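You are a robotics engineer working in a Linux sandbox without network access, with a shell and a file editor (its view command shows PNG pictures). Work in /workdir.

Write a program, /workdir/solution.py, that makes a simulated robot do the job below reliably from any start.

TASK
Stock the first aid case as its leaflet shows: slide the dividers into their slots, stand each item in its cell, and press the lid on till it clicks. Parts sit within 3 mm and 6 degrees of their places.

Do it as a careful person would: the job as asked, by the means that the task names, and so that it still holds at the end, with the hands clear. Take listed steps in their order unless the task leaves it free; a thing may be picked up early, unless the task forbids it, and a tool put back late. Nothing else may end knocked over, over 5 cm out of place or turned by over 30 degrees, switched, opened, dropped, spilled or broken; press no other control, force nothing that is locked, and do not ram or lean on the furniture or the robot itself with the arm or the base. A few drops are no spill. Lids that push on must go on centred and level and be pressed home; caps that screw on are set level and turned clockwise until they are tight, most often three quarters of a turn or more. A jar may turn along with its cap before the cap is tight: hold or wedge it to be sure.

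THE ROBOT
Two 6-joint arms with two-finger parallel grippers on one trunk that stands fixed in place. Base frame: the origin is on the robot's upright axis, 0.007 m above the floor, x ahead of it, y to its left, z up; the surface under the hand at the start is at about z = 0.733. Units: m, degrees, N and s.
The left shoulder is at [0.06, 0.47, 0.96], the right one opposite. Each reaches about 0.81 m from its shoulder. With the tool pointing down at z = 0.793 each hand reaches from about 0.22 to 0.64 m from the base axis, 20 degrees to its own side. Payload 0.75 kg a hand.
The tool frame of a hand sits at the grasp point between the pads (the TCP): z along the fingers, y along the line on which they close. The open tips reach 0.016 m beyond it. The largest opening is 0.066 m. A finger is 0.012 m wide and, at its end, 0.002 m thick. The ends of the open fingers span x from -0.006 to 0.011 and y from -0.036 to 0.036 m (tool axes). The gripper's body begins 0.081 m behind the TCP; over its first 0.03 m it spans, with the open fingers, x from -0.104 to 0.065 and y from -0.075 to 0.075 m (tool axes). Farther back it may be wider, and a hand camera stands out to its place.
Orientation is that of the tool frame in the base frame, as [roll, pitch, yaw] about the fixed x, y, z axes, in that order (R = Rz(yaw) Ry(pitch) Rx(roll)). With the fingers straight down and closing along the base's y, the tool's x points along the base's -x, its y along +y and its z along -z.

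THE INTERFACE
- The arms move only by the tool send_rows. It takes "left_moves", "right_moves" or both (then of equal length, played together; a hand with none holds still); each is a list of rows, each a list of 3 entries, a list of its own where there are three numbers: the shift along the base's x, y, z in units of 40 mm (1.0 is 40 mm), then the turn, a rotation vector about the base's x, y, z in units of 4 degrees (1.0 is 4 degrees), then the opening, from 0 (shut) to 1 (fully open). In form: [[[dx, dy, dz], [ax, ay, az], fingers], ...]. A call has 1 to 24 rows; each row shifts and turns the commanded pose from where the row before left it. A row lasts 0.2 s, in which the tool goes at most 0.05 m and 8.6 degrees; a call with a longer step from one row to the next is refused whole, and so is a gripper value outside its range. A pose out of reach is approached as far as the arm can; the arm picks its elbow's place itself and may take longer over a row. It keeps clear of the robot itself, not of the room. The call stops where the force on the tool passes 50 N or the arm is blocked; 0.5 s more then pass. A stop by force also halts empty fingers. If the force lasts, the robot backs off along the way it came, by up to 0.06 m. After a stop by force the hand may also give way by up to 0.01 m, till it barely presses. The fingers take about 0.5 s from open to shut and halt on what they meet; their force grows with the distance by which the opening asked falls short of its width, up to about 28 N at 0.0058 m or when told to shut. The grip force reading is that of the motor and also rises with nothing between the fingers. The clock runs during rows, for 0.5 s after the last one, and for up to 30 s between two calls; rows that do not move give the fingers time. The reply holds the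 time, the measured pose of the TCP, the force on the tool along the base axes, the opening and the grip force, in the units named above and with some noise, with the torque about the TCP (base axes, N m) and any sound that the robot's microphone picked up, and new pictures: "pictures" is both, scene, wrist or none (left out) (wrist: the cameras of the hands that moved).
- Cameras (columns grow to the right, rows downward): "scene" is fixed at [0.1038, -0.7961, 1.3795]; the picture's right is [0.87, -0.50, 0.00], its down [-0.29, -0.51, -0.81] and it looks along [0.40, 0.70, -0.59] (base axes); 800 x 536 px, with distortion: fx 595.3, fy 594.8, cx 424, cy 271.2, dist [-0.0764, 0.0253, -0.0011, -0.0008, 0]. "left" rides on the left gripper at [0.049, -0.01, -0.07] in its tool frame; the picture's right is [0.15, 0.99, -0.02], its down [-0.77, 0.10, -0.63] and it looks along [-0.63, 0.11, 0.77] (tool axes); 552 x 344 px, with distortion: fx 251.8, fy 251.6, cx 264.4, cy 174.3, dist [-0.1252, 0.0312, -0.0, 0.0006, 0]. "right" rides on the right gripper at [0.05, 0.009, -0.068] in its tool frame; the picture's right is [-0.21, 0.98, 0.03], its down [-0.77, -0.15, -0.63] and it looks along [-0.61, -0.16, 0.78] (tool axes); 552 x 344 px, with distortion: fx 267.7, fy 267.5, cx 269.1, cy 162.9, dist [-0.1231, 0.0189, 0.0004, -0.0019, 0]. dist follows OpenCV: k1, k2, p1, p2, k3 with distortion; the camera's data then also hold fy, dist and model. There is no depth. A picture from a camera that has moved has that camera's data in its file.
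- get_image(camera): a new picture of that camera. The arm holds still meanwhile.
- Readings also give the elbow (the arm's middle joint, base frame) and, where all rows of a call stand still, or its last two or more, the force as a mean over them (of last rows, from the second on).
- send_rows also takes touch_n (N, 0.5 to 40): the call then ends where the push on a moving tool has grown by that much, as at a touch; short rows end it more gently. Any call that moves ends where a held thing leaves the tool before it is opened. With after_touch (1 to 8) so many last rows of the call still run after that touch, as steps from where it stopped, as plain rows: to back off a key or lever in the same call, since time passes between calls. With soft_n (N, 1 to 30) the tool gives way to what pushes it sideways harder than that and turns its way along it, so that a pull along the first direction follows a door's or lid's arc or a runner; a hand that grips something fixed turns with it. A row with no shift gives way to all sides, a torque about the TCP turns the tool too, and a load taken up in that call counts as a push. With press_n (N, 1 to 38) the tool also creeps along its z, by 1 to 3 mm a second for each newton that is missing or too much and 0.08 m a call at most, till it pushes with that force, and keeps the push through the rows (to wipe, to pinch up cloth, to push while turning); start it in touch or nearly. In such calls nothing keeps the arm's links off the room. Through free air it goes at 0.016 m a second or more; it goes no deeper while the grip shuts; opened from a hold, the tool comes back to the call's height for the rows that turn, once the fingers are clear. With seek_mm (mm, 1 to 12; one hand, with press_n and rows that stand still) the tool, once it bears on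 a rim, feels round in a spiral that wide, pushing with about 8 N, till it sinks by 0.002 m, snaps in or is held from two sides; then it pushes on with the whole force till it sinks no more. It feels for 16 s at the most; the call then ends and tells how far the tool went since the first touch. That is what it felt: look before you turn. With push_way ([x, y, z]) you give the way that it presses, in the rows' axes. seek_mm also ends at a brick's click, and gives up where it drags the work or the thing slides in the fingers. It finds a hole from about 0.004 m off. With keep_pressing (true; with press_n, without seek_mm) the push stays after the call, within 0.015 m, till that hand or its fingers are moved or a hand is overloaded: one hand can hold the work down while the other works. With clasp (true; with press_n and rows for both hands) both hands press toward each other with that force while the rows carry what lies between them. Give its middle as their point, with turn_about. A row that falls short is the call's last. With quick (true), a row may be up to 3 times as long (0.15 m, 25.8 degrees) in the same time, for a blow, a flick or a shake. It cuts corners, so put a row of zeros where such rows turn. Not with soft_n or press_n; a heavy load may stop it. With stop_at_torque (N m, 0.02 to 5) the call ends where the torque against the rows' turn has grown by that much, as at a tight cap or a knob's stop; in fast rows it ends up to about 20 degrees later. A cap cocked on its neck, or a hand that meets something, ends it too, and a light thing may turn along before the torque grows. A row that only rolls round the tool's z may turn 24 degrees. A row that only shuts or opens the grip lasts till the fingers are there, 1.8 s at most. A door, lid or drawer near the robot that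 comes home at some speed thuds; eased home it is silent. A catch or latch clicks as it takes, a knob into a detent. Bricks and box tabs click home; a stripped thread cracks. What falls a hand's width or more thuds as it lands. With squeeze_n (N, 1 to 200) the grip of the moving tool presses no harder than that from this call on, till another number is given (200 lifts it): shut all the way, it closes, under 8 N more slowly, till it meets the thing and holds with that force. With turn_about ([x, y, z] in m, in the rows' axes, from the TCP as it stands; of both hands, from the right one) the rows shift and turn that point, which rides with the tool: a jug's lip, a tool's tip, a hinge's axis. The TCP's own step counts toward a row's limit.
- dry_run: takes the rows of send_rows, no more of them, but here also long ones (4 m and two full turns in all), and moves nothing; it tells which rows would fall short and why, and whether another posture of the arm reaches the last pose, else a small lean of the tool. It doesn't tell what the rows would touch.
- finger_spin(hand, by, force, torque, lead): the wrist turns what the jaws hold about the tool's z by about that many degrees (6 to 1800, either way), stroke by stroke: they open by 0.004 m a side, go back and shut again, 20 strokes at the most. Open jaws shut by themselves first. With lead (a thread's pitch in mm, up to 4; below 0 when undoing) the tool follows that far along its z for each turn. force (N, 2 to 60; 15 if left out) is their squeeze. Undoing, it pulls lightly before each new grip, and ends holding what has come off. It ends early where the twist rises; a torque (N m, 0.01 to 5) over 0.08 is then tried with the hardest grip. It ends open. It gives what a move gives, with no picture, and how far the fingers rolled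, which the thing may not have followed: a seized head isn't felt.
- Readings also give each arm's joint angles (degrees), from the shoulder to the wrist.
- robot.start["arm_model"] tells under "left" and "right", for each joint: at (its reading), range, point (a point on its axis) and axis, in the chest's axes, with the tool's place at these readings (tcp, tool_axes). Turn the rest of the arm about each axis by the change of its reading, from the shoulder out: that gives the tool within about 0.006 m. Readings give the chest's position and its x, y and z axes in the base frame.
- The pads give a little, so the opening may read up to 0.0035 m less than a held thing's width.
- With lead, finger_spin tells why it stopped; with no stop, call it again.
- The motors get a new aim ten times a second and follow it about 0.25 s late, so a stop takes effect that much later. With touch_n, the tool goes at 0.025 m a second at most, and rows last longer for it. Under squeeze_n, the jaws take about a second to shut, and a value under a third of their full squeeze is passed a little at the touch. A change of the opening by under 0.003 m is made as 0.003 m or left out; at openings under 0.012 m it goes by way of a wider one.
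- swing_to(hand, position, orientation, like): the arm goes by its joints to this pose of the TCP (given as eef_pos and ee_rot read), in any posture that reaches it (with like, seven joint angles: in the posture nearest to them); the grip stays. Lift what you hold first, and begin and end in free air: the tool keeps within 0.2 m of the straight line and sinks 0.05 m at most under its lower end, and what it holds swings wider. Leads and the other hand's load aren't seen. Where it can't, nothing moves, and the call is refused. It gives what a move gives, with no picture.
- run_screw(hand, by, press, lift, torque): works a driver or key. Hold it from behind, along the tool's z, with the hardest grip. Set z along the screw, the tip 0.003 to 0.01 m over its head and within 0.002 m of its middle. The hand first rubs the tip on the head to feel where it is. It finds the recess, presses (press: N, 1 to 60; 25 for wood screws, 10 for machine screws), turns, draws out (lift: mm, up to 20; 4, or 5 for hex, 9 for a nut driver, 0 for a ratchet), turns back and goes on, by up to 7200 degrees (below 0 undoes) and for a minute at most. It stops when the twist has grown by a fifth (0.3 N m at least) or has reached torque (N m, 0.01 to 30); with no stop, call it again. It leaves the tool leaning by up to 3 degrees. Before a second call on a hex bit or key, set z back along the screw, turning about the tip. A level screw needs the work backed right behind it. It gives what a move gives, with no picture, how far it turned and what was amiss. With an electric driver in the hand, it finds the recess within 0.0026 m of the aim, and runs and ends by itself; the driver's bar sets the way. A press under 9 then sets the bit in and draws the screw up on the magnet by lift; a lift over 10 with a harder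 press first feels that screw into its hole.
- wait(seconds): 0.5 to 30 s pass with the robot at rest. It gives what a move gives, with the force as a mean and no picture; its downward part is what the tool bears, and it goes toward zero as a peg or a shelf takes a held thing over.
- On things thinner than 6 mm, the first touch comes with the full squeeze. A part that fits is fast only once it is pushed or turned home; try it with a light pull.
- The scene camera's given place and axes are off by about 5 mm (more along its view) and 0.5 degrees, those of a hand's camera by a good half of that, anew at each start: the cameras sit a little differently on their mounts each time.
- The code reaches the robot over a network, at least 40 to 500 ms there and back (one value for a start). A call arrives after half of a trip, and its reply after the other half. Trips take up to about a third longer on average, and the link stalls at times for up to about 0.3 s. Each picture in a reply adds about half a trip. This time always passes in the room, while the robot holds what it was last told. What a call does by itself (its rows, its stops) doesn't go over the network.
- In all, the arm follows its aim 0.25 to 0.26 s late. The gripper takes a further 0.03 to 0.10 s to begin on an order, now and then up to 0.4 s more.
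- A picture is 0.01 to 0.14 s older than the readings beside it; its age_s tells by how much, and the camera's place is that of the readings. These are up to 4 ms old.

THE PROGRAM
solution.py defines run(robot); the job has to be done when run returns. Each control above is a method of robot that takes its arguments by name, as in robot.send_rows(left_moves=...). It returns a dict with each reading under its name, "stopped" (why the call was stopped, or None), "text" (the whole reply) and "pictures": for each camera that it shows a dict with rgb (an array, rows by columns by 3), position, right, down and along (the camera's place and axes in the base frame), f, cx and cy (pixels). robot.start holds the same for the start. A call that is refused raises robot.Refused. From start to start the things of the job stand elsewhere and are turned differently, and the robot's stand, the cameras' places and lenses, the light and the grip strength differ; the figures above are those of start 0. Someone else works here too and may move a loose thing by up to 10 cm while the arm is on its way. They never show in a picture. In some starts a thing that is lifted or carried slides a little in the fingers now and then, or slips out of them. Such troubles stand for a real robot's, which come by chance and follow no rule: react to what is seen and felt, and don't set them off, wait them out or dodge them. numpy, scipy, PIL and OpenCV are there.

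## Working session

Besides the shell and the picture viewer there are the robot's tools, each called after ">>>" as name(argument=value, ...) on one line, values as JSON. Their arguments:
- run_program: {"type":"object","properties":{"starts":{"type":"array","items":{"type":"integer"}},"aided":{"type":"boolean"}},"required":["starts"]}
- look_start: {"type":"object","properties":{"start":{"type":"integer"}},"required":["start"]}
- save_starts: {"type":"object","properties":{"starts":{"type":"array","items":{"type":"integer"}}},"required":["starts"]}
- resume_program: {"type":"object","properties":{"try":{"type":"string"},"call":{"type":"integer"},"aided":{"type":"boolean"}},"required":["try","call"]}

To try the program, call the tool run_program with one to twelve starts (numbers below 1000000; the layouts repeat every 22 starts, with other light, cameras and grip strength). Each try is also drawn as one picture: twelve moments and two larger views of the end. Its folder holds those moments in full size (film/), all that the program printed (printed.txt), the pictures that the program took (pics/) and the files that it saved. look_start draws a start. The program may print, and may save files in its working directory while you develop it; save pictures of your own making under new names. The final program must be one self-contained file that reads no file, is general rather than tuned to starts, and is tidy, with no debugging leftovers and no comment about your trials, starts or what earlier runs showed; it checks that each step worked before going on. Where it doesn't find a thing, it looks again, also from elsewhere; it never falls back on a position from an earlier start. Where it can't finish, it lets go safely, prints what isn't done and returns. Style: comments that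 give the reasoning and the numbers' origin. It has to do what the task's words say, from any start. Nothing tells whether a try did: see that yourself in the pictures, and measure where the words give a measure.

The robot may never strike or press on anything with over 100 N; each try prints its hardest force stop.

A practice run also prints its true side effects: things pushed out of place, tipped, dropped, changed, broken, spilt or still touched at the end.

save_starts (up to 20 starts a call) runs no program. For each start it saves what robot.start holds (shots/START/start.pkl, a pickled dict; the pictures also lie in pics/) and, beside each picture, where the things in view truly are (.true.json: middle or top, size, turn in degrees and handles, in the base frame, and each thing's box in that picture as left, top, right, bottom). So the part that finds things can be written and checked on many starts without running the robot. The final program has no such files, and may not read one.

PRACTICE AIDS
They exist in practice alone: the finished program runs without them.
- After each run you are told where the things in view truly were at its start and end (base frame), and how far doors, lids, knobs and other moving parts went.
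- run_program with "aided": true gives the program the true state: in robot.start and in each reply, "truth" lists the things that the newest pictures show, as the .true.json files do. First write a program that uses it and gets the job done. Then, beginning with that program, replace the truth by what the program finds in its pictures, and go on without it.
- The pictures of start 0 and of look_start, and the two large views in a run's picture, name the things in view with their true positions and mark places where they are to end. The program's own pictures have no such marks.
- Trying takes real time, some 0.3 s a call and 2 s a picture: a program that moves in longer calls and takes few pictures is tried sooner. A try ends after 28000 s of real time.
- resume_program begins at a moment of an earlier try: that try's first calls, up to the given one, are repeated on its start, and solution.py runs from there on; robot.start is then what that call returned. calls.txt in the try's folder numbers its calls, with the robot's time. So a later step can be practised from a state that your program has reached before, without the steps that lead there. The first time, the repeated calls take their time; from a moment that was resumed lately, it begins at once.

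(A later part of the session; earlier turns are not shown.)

View /workdir/v/a.png

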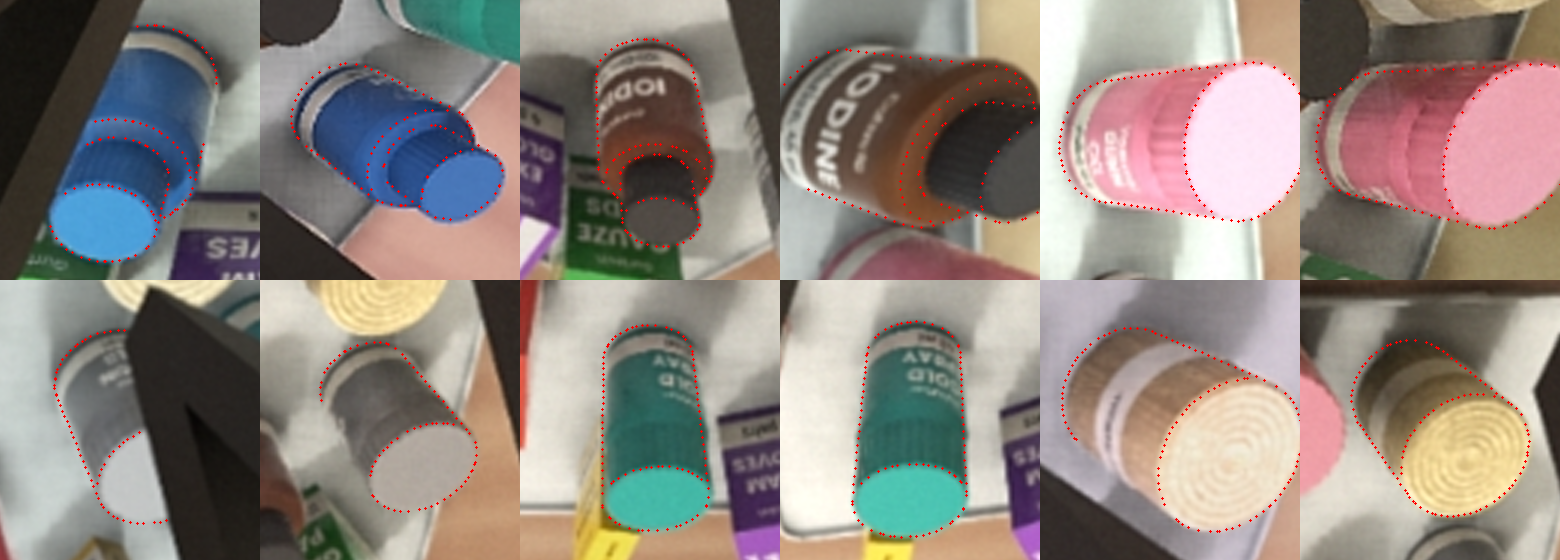

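View /workdir/v/b.png

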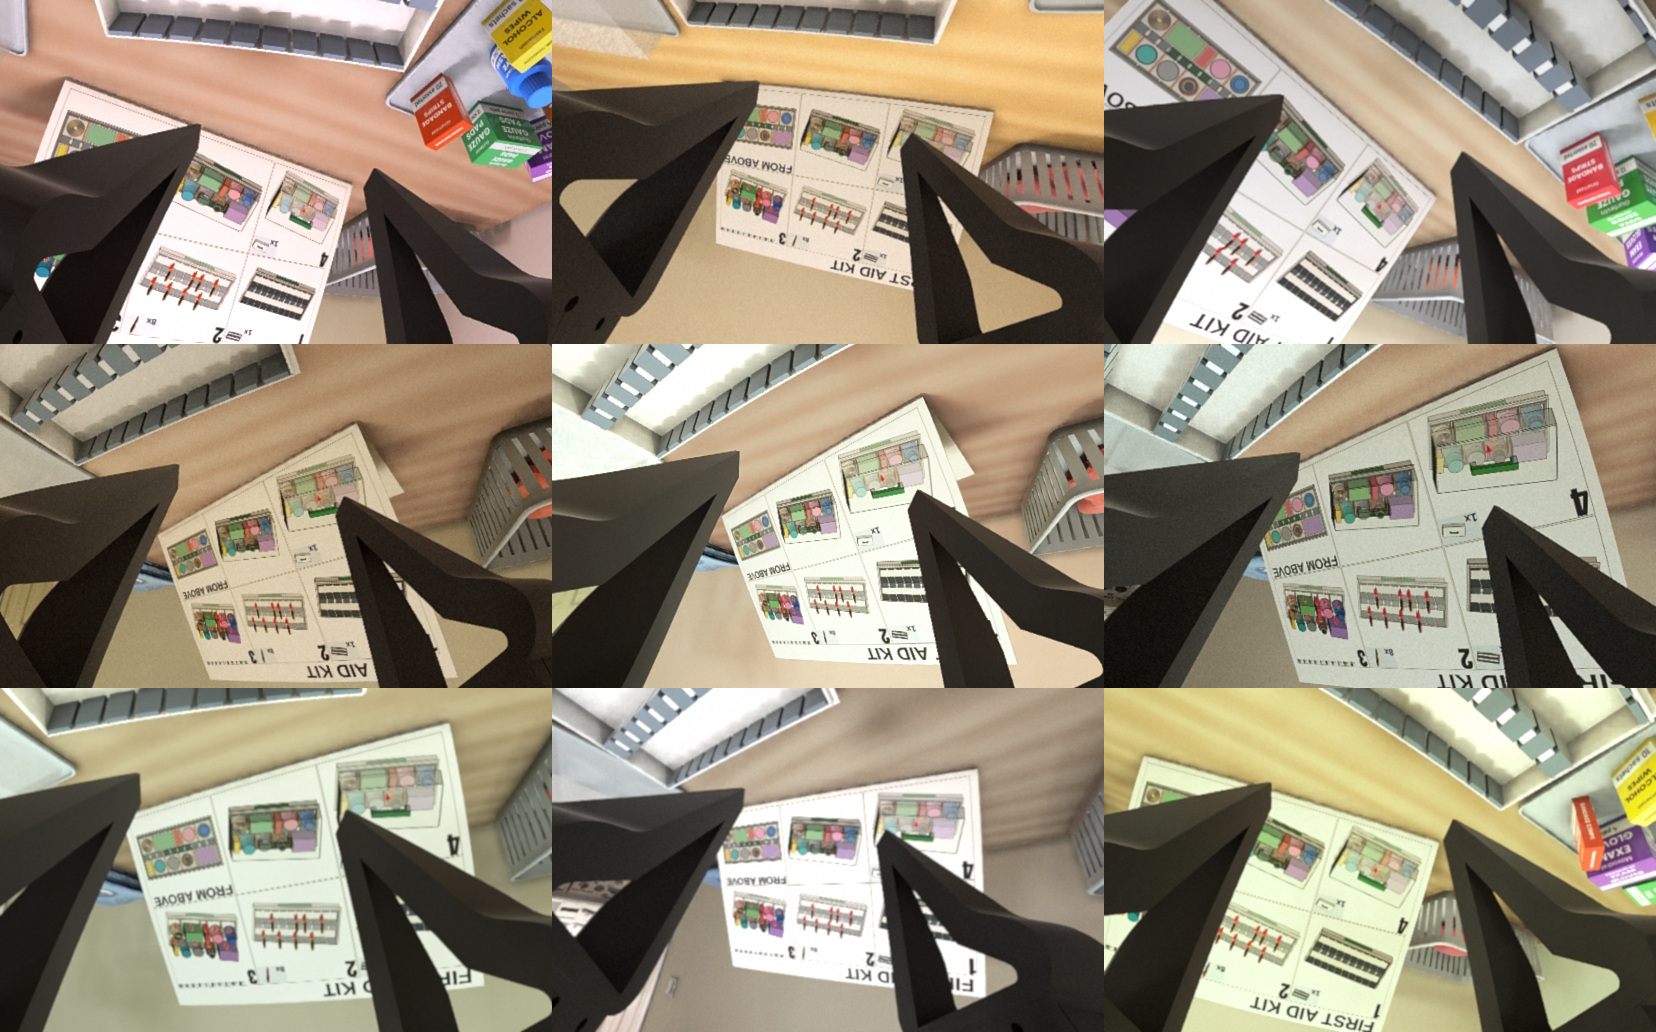

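```bash
cd /workdir && ls && cat src/10_geom.py src/15_models.py
```

```text
ana6.py
ana7.py
ana8.py
ana9.py
cal
cal0.pkl
cal10.pkl
cal16.pkl
cam.py
data.py
dev.py
dev_view.py
e5
exp2.py
exp_cal.py
exp_survey.py
fing.py
fingers.pkl
fitcase.py
fitfinger.py
kin.py
mont.py
mounts.pkl
old_chain.py
pics
plot.py
runs
shots
solution.py
src
start0
t_case.py
t_fing.py
t_items.py
t_shape.py
t_shape2.py
tr.py
v
import copy
import functools
import itertools

import cv2
import numpy as np
from scipy import linalg, ndimage, optimize
from scipy.spatial import ConvexHull
from scipy.spatial.transform import Rotation

MM = 0.001
DEG = np.pi / 180
UP = np.array([0.0, 0.0, 1.0])
OPEN = 66 * MM


# ----------------------------------------------------------------------------
# Poses (4 x 4 matrices) and solids
# ----------------------------------------------------------------------------

def pose(place=(0, 0, 0), turn=(0, 0, 0)):
    """The pose with this origin and this rotation (a rotation vector or a matrix)."""
    out = np.eye(4)
    turn = np.asarray(turn, float)
    out[:3, :3] = turn if turn.ndim == 2 else cv2.Rodrigues(turn)[0]
    out[:3, 3] = place
    return out


def upright(x, y, z, yaw=0.0):
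    return pose((x, y, z), (0, 0, yaw))


def inverse(frame):
    return pose(-frame[:3, :3].T @ frame[:3, 3], frame[:3, :3].T)


def carry(frame, points):
    """Points given in a frame, in the coordinates that the frame is given in."""
    return np.asarray(points, float) @ frame[:3, :3].T + frame[:3, 3]


def yaw_of(frame):
    return np.arctan2(frame[1, 0] - frame[0, 1], frame[0, 0] + frame[1, 1])


def tilt_of(frame):
    return np.arccos(np.clip(frame[2, 2], -1, 1))


def wrap(angle, period=2 * np.pi):
    return (angle + period / 2) % period - period / 2


def nudged(frame, step):
    """The frame shifted by step[:3] and turned about its own origin by step[3:]."""
    return pose(frame[:3, 3] + step[:3], pose(turn=step[3:])[:3, :3] @ frame[:3, :3])


def step_to(origin, goal):
    """The step for which nudged(origin, step) is the goal."""
    turn = Rotation.from_matrix(goal[:3, :3] @ origin[:3, :3].T).as_rotvec()
    return np.r_[goal[:3, 3] - origin[:3, 3], turn]


def raised(frame, by):
    return pose((0, 0, by)) @ frame


def unit(vectors):
    return vectors / np.maximum(np.linalg.norm(vectors, axis=-1, keepdims=True), 1e-12)


def spread(shift, turn):
    return np.repeat([shift, turn], 3)


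class Estimate:
    """Unknown numbers and how well they are known (a Kalman filter)."""

    def __init__(self, mean, deviations):
        self.mean, self.covariance = np.array(mean, float), np.diag(np.square(deviations))

    def loosen(self, part, deviations):
        self.covariance[part, part] += np.diag(np.square(deviations))

    def surprise(self, terms, miss, noise):
        """By how many standard deviations a measurement misses what was expected."""
        return np.sqrt(miss @ np.linalg.solve(terms @ self.covariance @ terms.T + noise, miss))

    def update(self, terms, miss, noise):
        gain = np.linalg.solve(terms @ self.covariance @ terms.T + noise, terms @ self.covariance).T
        self.mean += gain @ miss
        kept = np.eye(len(self.mean)) - gain @ terms
        self.covariance = kept @ self.covariance @ kept.T + gain @ noise @ gain.T


class Solid:
    """A convex piece of one colour: the hull of the corners (given in mm)."""

    def __init__(self, colour, corners):
        self.colour = colour
        self.corners = np.asarray(corners, float) * MM
        self.middle = (self.corners.min(0) + self.corners.max(0)) / 2
        self.radius = np.linalg.norm(self.corners - self.middle, axis=1).max()
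        hull = ConvexHull(self.corners)
        self.planes = np.unique(hull.equations.round(7), axis=0)
        ends, faces = [], []
        for i, (triangle, neighbours) in enumerate(zip(hull.simplices, hull.neighbors)):
            for k, j in enumerate(neighbours):
                if i < j and hull.equations[i, :3] @ hull.equations[j, :3] < 0.9999:
                    ends.append(self.corners[np.delete(triangle, k)])
                    faces.append(hull.equations[[i, j]])
        self.edge_ends, self.edge_faces = np.array(ends), np.array(faces)

    def depth(self, eye, rays):
        """How far each unit ray goes till it meets the solid (inf where it misses)."""
        out = np.full(len(rays), np.inf)
        to_middle = self.middle - eye
        near = np.flatnonzero(to_middle @ to_middle - (rays @ to_middle) ** 2 < self.radius ** 2)
        if len(near):
            slope = rays[near] @ self.planes[:, :3].T + 1e-12
            reach = -(self.planes[:, :3] @ eye + self.planes[:, 3]) / slope
            enter = np.where(slope < 0, reach, 0).max(1)
            leave = np.where(slope > 0, reach, np.inf).min(1)
            out[near] = np.where(enter < leave, enter, np.inf)
        return out

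    def distance(self, points):
        """A lower bound of each point's distance from the solid; below zero inside it."""
        return (points @ self.planes[:, :3].T + self.planes[:, 3]).max(1)


def block(colour, xs, ys, zs):
    return Solid(colour, list(itertools.product(xs, ys, zs)))


def drum(colour, *rings):
    """A round solid about z through the rings (diameter, height)."""
    angles = np.arange(32) * np.pi / 16
    return Solid(colour, [(d / 2 * np.cos(a), d / 2 * np.sin(a), z) for d, z in rings for a in angles])


def span(size):
    return -size / 2, size / 2


class Thing:
    """Solids that move as one, and where they are believed to be."""

    def __init__(self, name, solids, frame=None):
        self.name, self.solids, self.frame = name, solids, frame
        self.corners = np.concatenate([solid.corners for solid in solids])
        self.edge_ends = np.concatenate([solid.edge_ends for solid in solids])
        self.edge_faces = np.concatenate([solid.edge_faces for solid in solids])
        self.size = np.ptp(self.corners, axis=0)
        self.colour = solids[0].colour

    def at(self, frame):
        twin = copy.copy(self)
        twin.frame = frame
        return twin

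    @property
    def place(self):
        return self.frame[:3, 3]

    @property
    def middle(self):
        return carry(self.frame, self.corners.min(0) + self.size / 2)

    @property
    def inner_points(self):
        """Points spread through the parts that have the thing's main colour."""
        points = self.corners.min(0) + self.size * np.random.default_rng(0).random((1500, 3))
        inside = [solid.distance(points) < 0 for solid in self.solids if solid.colour == self.colour]
        return carry(self.frame, points[np.any(inside, 0)])

    def outline(self, eye):
        """The ends of the edges that can show from the eye: silhouettes and creases."""
        normals = self.edge_faces[..., :3]
        facing = normals @ carry(inverse(self.frame), eye) + self.edge_faces[..., 3] > 0
        sharp = np.sum(normals[:, 0] * normals[:, 1], 1) < 0.6
        return carry(self.frame, self.edge_ends[(facing[:, 0] != facing[:, 1]) | (facing[:, 0] & sharp)])

    def distance(self, points):
        local = carry(inverse(self.frame), points)
        return np.min([solid.distance(local) for solid in self.solids], axis=0)


def cast(things, eye, rays):
    """How far each ray goes till it meets one of the things, and the colour there ('' for none)."""
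    depths, colours = np.full(len(rays), np.inf), np.full(len(rays), '', 'U8')
    for thing in things:
        local_eye, local_rays = carry(inverse(thing.frame), eye), rays @ thing.frame[:3, :3]
        for solid in thing.solids:
            depth = solid.depth(local_eye, local_rays)
            nearer = depth < depths
            depths[nearer], colours[nearer] = depth[nearer], solid.colour
    return depths, colours


# ----------------------------------------------------------------------------
# The kit and the hand. Sizes are in mm, as measured on the parts with the hands' cameras.
# Each part's origin is in the middle of its foot.
# ----------------------------------------------------------------------------

PITCH, UNITS = 25, 10           # each row of the case is ten units long, with slots between them
ROW = 35.1                      # from the spine's middle to a row's
FLOOR, RIM = 6, 36              # heights in the case
FAR, NEAR = 1, -1               # the rows; the near one lies along the wall with the label


def make_case():
    """x runs to the right and y away from the label; grey ribs with chamfers form the slots."""
    length, width = 249.6, 128.2    # inside
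    solids = [block('white', span(length), span(width), (2.6, FLOOR))]
    for k in range(UNITS):
        left, right = (k - UNITS / 2) * PITCH + np.array([1.85, PITCH - 1.85])
        profile = [(x, z) for x in (left, right) for z in (FLOOR, RIM - 3)]
        profile += [(left + 1.6, RIM), (right - 1.6, RIM)]
        for ys in (span(20), (width / 2 - 4.4, width / 2), (-width / 2, 4.4 - width / 2)):
            solids.append(Solid('rib', [(x, y, z) for y in ys for x, z in profile]))
        if k:
            solids.append(block('white', (left - 5.3, left + 1.6), span(12.2), (FLOOR, RIM)))
    for side in (-1, 1):
        for out, zs in ((np.array([0, 2.5]), (2.6, RIM)), (np.array([2.5, 7]), (26.6, 27.2))):   # wall, flange
            solids.append(block('white', span(length + 2 * out[1]), side * (width / 2 + out), zs))
            solids.append(block('white', side * (length / 2 + out), span(width + 2 * out[0]), zs))
    return Thing('case', solids)


def carton(name, colour, length, height):
    return Thing(name, [block(colour, span(length), span(43.6), (0, height))])


DIVIDER = Thing('divider', [block('orange', span(2.8), span(56.7), (0, 29)),
                            block('orange', span(2.8), span(25.6), (29, 44))])
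ITEMS = [
    carton('exam glove box', 'purple', 65.6, 62),
    carton('gauze pad box', 'green', 65.6, 58),
    carton('bandage strip box', 'red', 16.7, 66),
    carton('alcohol wipe box', 'yellow', 16.7, 60),
    Thing('burn gel jar', [drum('pink', (40, 0), (42, 56))]),
    Thing('cotton ball jar', [drum('grey', (40, 0), (42, 56))]),
    Thing('elastic bandage', [drum('beige', (41, 0), (42, 55))]),
    Thing('cold spray can', [drum('teal', (38.7, 0), (38, 71))]),
    Thing('eye wash bottle', [drum('blue', (39, 0), (39, 47), (37, 49)), drum('blue', (25.5, 49), (25.5, 68))]),
    Thing('iodine bottle', [drum('brown', (38, 0), (38, 48), (33, 52)), drum('black', (23.7, 52), (23.7, 70))]),
]
# Only the handle of the clear lid shows well.
HANDLE = Thing('lid', [block('green', span(99), span(15), (75.5, 85))]
               + [block('green', (side * 38.7, side * 49.5), span(15), (59, 75.5)) for side in (-1, 1)])


@functools.lru_cache(maxsize=None)
def make_fingers(gap):
    """In the tool's frame. The fingers are wedges, and only their tips close on each other."""
    wedge = [(x, y, 16) for x in (-1.3, 8.4) for y in (0, 2.2)]
    wedge += [(x, y, -40) for x in (-21.1, 19.9) for y in (5.4, 25.8)]
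    root = [(x, y, -40) for x in (-21.1, 21) for y in (5.4, 26)]
    root += [(x, y, z) for x in (-27, 29) for y in (6, 29) for z in (-47, -81)]
    return Thing('fingers', [Solid(colour, [(x, side * (gap / 2 + y), z) for x, y, z in corners])
                             for side in (-1, 1) for colour, corners in (('finger', wedge), ('hidden', root))])
```

```bash
cd /workdir && cat src/20_vision.py
```

```text
# ----------------------------------------------------------------------------
# Seeing: known shapes are matched to the pictures' edges; colour only tells them apart
# ----------------------------------------------------------------------------

# Hue and its leeway (degrees), least and most saturation, with the case's white as neutral.
COLOURS = {
    'white': (0, 180, 0.0, 0.16), 'rib': (0, 180, 0.0, 0.3), 'finger': (0, 180, 0.0, 1.0),
    'grey': (0, 180, 0.0, 0.09), 'black': (0, 180, 0.0, 0.25), 'orange': (26, 10, 0.48, 1.0),
    'red': (3, 10, 0.42, 1.0), 'pink': (328, 22, 0.17, 0.55), 'brown': (16, 12, 0.3, 0.8),
    'beige': (36, 12, 0.18, 0.42), 'yellow': (52, 12, 0.3, 1.0), 'green': (127, 14, 0.25, 1.0),
    'teal': (180, 14, 0.33, 1.0), 'blue': (216, 11, 0.33, 1.0), 'purple': (276, 13, 0.22, 1.0),
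}
DARKNESS = {'finger': 2, 'rib': 1}      # darker than the background, and than white
GRID = 1.5 * MM                         # of the maps seen from above


def sample(image, pixels, method=cv2.INTER_LINEAR):
    """The image's values at a two-dimensional array of pixel positions."""
    return cv2.remap(image, pixels.astype(np.float32), None, method, borderMode=cv2.BORDER_REPLICATE)


def likeness(rgb, colour):
    """How well each pixel goes with the colour, from 0 to 1."""
    hue, saturation, _ = cv2.split(cv2.cvtColor(np.maximum(rgb, 0) + np.float32(6), cv2.COLOR_RGB2HSV))
    middle, leeway, least, most = COLOURS[colour]
    off_hue = np.maximum(np.abs(wrap(hue - middle, 360)) - leeway, 0) / 10
    off_saturation = np.maximum(np.maximum(least - saturation, saturation - most), 0) / 0.08
    return np.exp(-off_hue ** 2 - off_saturation ** 2)


class View:
    """A picture from a hand's camera, and where that hand was."""

    def __init__(self, arm, picture):
        self.arm, self.angles, self.gap = arm, arm.angles, arm.gap
        self.raw = np.asarray(picture['rgb'])
        self.focal = np.array([picture['f'], picture['fy']])
        self.centre = np.array([picture['cx'], picture['cy']])
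        self.distortion = np.array(picture['dist'], float)
        self.refresh()

    def refresh(self, tool=None):
        """Takes up what is known by now of the arm and its camera."""
        self.rgb = (self.raw / self.arm.white).astype(np.float32)
        self.tool = self.arm.true_pose(self.angles) if tool is None else tool
        self.frame = self.tool @ self.arm.mount
        self.eye = self.frame[:3, 3]
        self.fingers = make_fingers(round(self.gap / MM)).at(self.tool)

    def project(self, points):
        local = carry(inverse(self.frame), points)
        x, y = np.moveaxis(local[..., :2] / np.maximum(local[..., 2:], 1e-4), -1, 0)
        k1, k2, p1, p2, k3 = self.distortion
        r2 = np.minimum(x * x + y * y, 3.0)     # the lens model holds only a little beyond the corners
        gain = 1 + r2 * (k1 + r2 * (k2 + r2 * k3)) + 2 * (p1 * np.clip(y, -2, 2) + p2 * np.clip(x, -2, 2))
        return np.stack([x * gain + p2 * r2, y * gain + p1 * r2], -1) * self.focal + self.centre

    def rays(self, pixels):
        flat = cv2.undistortPointsIter(((pixels - self.centre) / self.focal).reshape(-1, 1, 2), np.eye(3),
                                       self.distortion, None, None, (3, 20, 1e-7))[:, 0]
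        return unit(np.c_[flat, np.ones(len(flat))]) @ self.frame[:3, :3].T

    def holds(self, pixels, border=3):
        return np.all((pixels > border) & (pixels < np.array(self.raw.shape[1::-1]) - 1 - border), -1)

    def open_sight(self):
        """At a quarter of the picture's size: 1 where the fingers aren't in the way."""
        pixels = np.stack(np.meshgrid(*[np.arange(0.0, size, 4) for size in self.raw.shape[1::-1]]), -1)
        clear = np.isinf(cast([self.fingers], self.eye, self.rays(pixels))[0])
        return cv2.erode(clear.reshape(pixels.shape[:2]).astype(np.float32), np.ones((3, 3)))

    def rectified(self, points):
        """The picture drawn on a grid of points, and where it really shows them."""
        pixels = self.project(points)
        return sample(self.rgb, pixels), sample(self.open_sight, pixels / 4) * self.holds(pixels)


class Outline:
    """Points on the edges of a thing that show in a view, some pixels apart."""

    def __init__(self, view, thing, others):
        self.view, self.count = view, 0
        ends = thing.outline(view.eye)
        lengths = np.linalg.norm(np.cross(*unit(ends - view.eye).swapaxes(0, 1)), axis=1) * view.focal[0]
        points, along = spaced(ends, lengths, np.clip(lengths.sum() / 300, 2, 6))
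        pixels = view.project(points)
        inside = view.holds(pixels)
        if not inside.any():
            return
        points, along, pixels = points[inside], along[inside], pixels[inside]
        slopes = (view.project(points[:, None] + 1e-5 * np.eye(3)) - pixels[:, None]) / 1e-5
        normals = unit(np.einsum('nk,nkj->nj', along, slopes))[:, ::-1] * [1, -1]
        across = pixels + np.array([-1.5, -0.1, 0.1, 1.5])[:, None, None] * normals
        hiders = [] if thing.name == 'fingers' else [view.fingers, *others]
        depths, colours = (a.reshape(4, -1) for a in cast([thing], view.eye, view.rays(across)))
        hidden = cast(hiders, view.eye, view.rays(pixels + (across[::3] - pixels) * 2))[0].reshape(2, -1)
        distances = np.linalg.norm(points - view.eye, axis=1)
        # An edge shows where the colour changes or the surface bends, unless another lies too near.
        bent = np.abs(depths[0] + depths[3] - 2 * distances) > 0.5 * distances / view.focal[0]
        keep = (depths[1:3].max(0) > distances - MM) & (depths[1:3].min(0) > distances - 3 * MM)
        keep &= (hidden.min(0) > distances) & (colours[0] == colours[1]) & (colours[2] == colours[3])
        keep &= (bent | (colours[0] != colours[3])) & np.all(colours != 'hidden', 0) & np.any(colours != '', 0)
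        keep &= (colours[0] != colours[3]) | ~np.isin(colours[0], list(DARKNESS))
        self.count, self.pixels, self.normals = keep.sum(), pixels[keep], normals[keep]
        self.colours, self.points = colours[::3, keep], points[keep]
        shifts = np.einsum('nkj,nj->nk', slopes[keep], self.normals)
        self.terms = np.c_[shifts, np.cross(self.points - thing.place, shifts)]     # pixels per step

    def search(self, reach):
        """How far along each normal the picture shows such an edge, and whether it does at all."""
        offsets = np.arange(-reach - 1.5, reach + 1.6, 0.5)
        strips = sample(self.view.rgb, self.pixels[:, None] + offsets[:, None] * self.normals[:, None],
                        cv2.INTER_CUBIC)
        change = ndimage.gaussian_filter1d(strips, 1.2, axis=1, order=1, mode='nearest')[:, 3:-3]
        contrast = np.linalg.norm(change, axis=2)
        fitting = np.ones_like(contrast)
        for before, after in set(zip(*self.colours)):
            rows = (self.colours[0] == before) & (self.colours[1] == after)
            for colour, other, part in ((before, after, slice(0, -6)), (after, before, slice(6, None))):
                like = likeness(strips[rows, part], colour or other)
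                fitting[rows] *= 0.25 + (like if colour else 1 - like)
            fitting[rows] *= change[rows].sum(2) * (DARKNESS.get(before, 0) - DARKNESS.get(after, 0)) >= 0
        low, peak, high = contrast[:, :-2], contrast[:, 1:-1], contrast[:, 2:]
        offsets = offsets[4:-4] + 0.25 * (low - high) / np.minimum(low - 2 * peak + high, -1e-6)
        merit = np.where((peak >= high) & (peak > low) & (peak > 3),
                         np.sqrt(peak) * fitting[:, 1:-1] * np.exp(-np.minimum((offsets / reach) ** 2, 4) / 2), 0)
        found = merit.max(1) > 0
        return np.where(found, offsets[np.arange(self.count), merit.argmax(1)], 0), found


def spaced(ends, lengths, spacing):
    """Evenly spaced points on line segments, and the segments' directions there."""
    totals = np.cumsum(lengths)
    marks = np.arange(spacing / 2, totals[-1], spacing)
    edge = np.searchsorted(totals, marks)
    along = ends[edge, 1] - ends[edge, 0]
    return ends[edge, 0] + along * ((totals[edge] - marks) / lengths[edge])[:, None], unit(along)


ON_TABLE = np.diag([10 * MM, 10 * MM, 1.5 * MM, 0, 0, 10 * DEG])
ANYHOW = np.diag(spread(20 * MM, 5 * DEG))


class Fit:
    """A thing moved till its edges lie on those in the views.

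    The columns of `freedom` are the steps by which its pose may be off. `support` is the share of
    its outline that the pictures confirm, `covariance` how well that fixes its pose.
    """

    def __init__(self, thing, views, others=(), freedom=ON_TABLE, reaches=(5, 3, 2)):
        self.views, self.others, self.thing = views, others, thing.at(thing.frame)
        self.support, self.count, self.covariance = 0.0, 0, freedom @ freedom.T
        amounts = np.zeros(freedom.shape[1])
        for reach in reaches:
            outlines = [outline for view in views if (outline := Outline(view, self.thing, others)).count]
            if not outlines:
                self.support, self.count = 0.0, 0
                return
            terms = np.concatenate([outline.terms for outline in outlines]) @ freedom
            offsets, found = map(np.concatenate, zip(*(outline.search(reach) for outline in outlines)))
            offsets = offsets + terms @ amounts
            # Neighbours err alike, so a view counts as 40 points at most, good to half a pixel.
            worth = found * min(1, 40 * len(outlines) / len(found)) / 0.5 ** 2
            for scale in np.array([0.6, 0.4, 0.3, 0.2, 0.2]) * reach:
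                weights = worth / (1 + ((offsets - terms @ amounts) / scale) ** 2)
                normal = terms.T @ (terms * weights[:, None]) + np.eye(len(amounts))
                amounts = np.linalg.solve(normal, terms.T @ (weights * offsets))
            self.thing.frame = nudged(thing.frame, freedom @ amounts)
            self.count, self.covariance = len(found), freedom @ np.linalg.solve(normal, freedom.T)
            self.support = np.sum(found * np.exp(-((offsets - terms @ amounts) / 1.2) ** 2)) / (len(found) + 5)

    def colouring(self):
        """How well the pixels that the thing covers go with its colours."""
        total, count = 0.0, 1e-9
        for view in self.views:
            for colour, rgb in covered(view, self.thing, self.others).items():
                total, count = total + likeness(rgb[None], colour).sum(), count + len(rgb)
        return total / count

    @property
    def quality(self):
        return self.support * self.colouring


def covered(view, thing, others=()):
    """For each of the thing's colours, samples of the picture where that colour should show."""
    corners = np.clip(view.project(carry(thing.frame, thing.corners)), 0, np.array(view.raw.shape[1::-1]) - 1)
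    pixels = np.stack(np.meshgrid(*np.linspace(corners.min(0), corners.max(0), 36).T), -1)
    rays = view.rays(pixels)
    depths, colours = cast([thing], view.eye, rays)
    shown = (depths < cast([view.fingers, *others], view.eye, rays)[0]) & (colours != 'hidden')
    rgb = sample(view.rgb, pixels).reshape(-1, 3)
    return {colour: rgb[shown & (colours == colour)] for colour in set(colours[shown])}


class Scan:
    """Looks for shapes in a square of the table, in the views redrawn as from above.

    A thing's top edges fall on each other in all views when these are drawn at the edges' height.
    """

    def __init__(self, views, middle, half_width):
        self.views, self.levels = views, {}
        steps = np.arange(-half_width, half_width, GRID)
        self.places = np.stack(np.meshgrid(middle[0] + steps, middle[1] + steps, indexing='ij'), -1)

    def level(self, height):
        """Each view at that height with its share in each cell, and the edges' mean orientation."""
        key = round(height / (2 * MM))
        if key not in self.levels:
            points = np.dstack([self.places, np.full(self.places.shape[:2], key * 2 * MM)])
            images, shown = zip(*(view.rectified(points) for view in self.views))
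            shares = (np.array(shown) / (np.sum(shown, 0) + 0.4)).astype(np.float32)
            edges = 0
            for image, share in zip(images, shares):
                smooth = cv2.GaussianBlur(np.log(image + 25), (0, 0), 0.7)
                slope = cv2.Sobel(smooth, -1, 0, 1) + 1j * cv2.Sobel(smooth, -1, 1, 0)
                edges = edges + share * (slope ** 2).sum(2) / ((np.abs(slope) ** 2).sum(2) + 0.1)
            self.levels[key] = images, shares, cv2.GaussianBlur(np.dstack([edges.real, edges.imag]), (0, 0), 0.8)
        return self.levels[key]

    @staticmethod
    def summed(image, offsets, weights):
        """For each cell, the weighted sum of the image at these offsets (complex) from it."""
        cells = np.round(np.array([offsets.real, offsets.imag]) / GRID).astype(int)
        half = np.abs(cells).max(1, keepdims=True)
        kernel = np.zeros(2 * half[:, 0] + 1, np.float32)
        np.add.at(kernel, tuple(cells + half), weights)
        return cv2.filter2D(image, -1, kernel, borderType=cv2.BORDER_CONSTANT)

    def candidates(self, thing, yaws, count):
        """The likeliest poses of the thing, which is given at its height over the base's origin."""
        eye = np.array([0, 0, 1000.0])
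        ends = thing.outline(eye)
        rim, along = spaced(ends, np.linalg.norm(np.diff(ends[..., :2], axis=1)[:, 0], axis=1), GRID)
        beside = rim + np.array([-0.5, 0.5])[:, None, None] * MM * unit(np.cross(along, UP))
        depths, colours = (a.reshape(2, -1) for a in cast([thing], eye, unit(beside.reshape(-1, 3) - eye)))
        tops = np.maximum(eye[2] - depths, 0)
        shows = (colours[0] != colours[1]) | (np.abs(tops[0] - tops[1]) > 4 * MM)
        shows &= np.abs(tops.max(0) - rim[:, 2]) < MM
        rim, normals = rim[shows], unit(along[shows, :2]) @ [1j, -1]
        layers = [(rim[part, :2] @ [1, 1j], normals[part] ** 2 / len(rim), self.level(rim[part, 2].mean())[2])
                  for part in by_height(rim, 8 * MM)]
        body = thing.inner_points
        fills = []
        for part in by_height(body, 12 * MM):
            images, shares, _ = self.level(body[part, 2].mean())
            like = sum(share * likeness(image, thing.colour) for image, share in zip(images, shares))
            fills.append((body[part, :2] @ [1, 1j], like))
        scores = []
        for turn in np.exp(1j * np.asarray(yaws)):
            edges = sum(self.summed(image[..., 0], points * turn, (weights * turn ** 2).real)
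                        + self.summed(image[..., 1], points * turn, (weights * turn ** 2).imag)
                        for points, weights, image in layers)
            colour = sum(self.summed(like, points * turn, 1 / len(body)) for points, like in fills)
            scores.append(edges * (0.05 + colour))
        best, which = np.max(scores, 0), np.argmax(scores, 0)
        peaks = np.argwhere((best == ndimage.maximum_filter(best, 11)) & (best > 0))
        peaks = sorted(map(tuple, peaks), key=lambda cell: -best[cell])[:count]
        self.scores = [best[cell] for cell in peaks]
        return [thing.at(upright(*self.places[cell], 0, yaws[which[cell]]) @ thing.frame) for cell in peaks]


def by_height(points, step):
    """Masks that sort the points into layers from the top down; scant layers are left out."""
    layers = ((points[:, 2].max() - points[:, 2]) // step).astype(int)
    return [layers == k for k in np.flatnonzero(np.bincount(layers) > 0.1 * len(points))]
```

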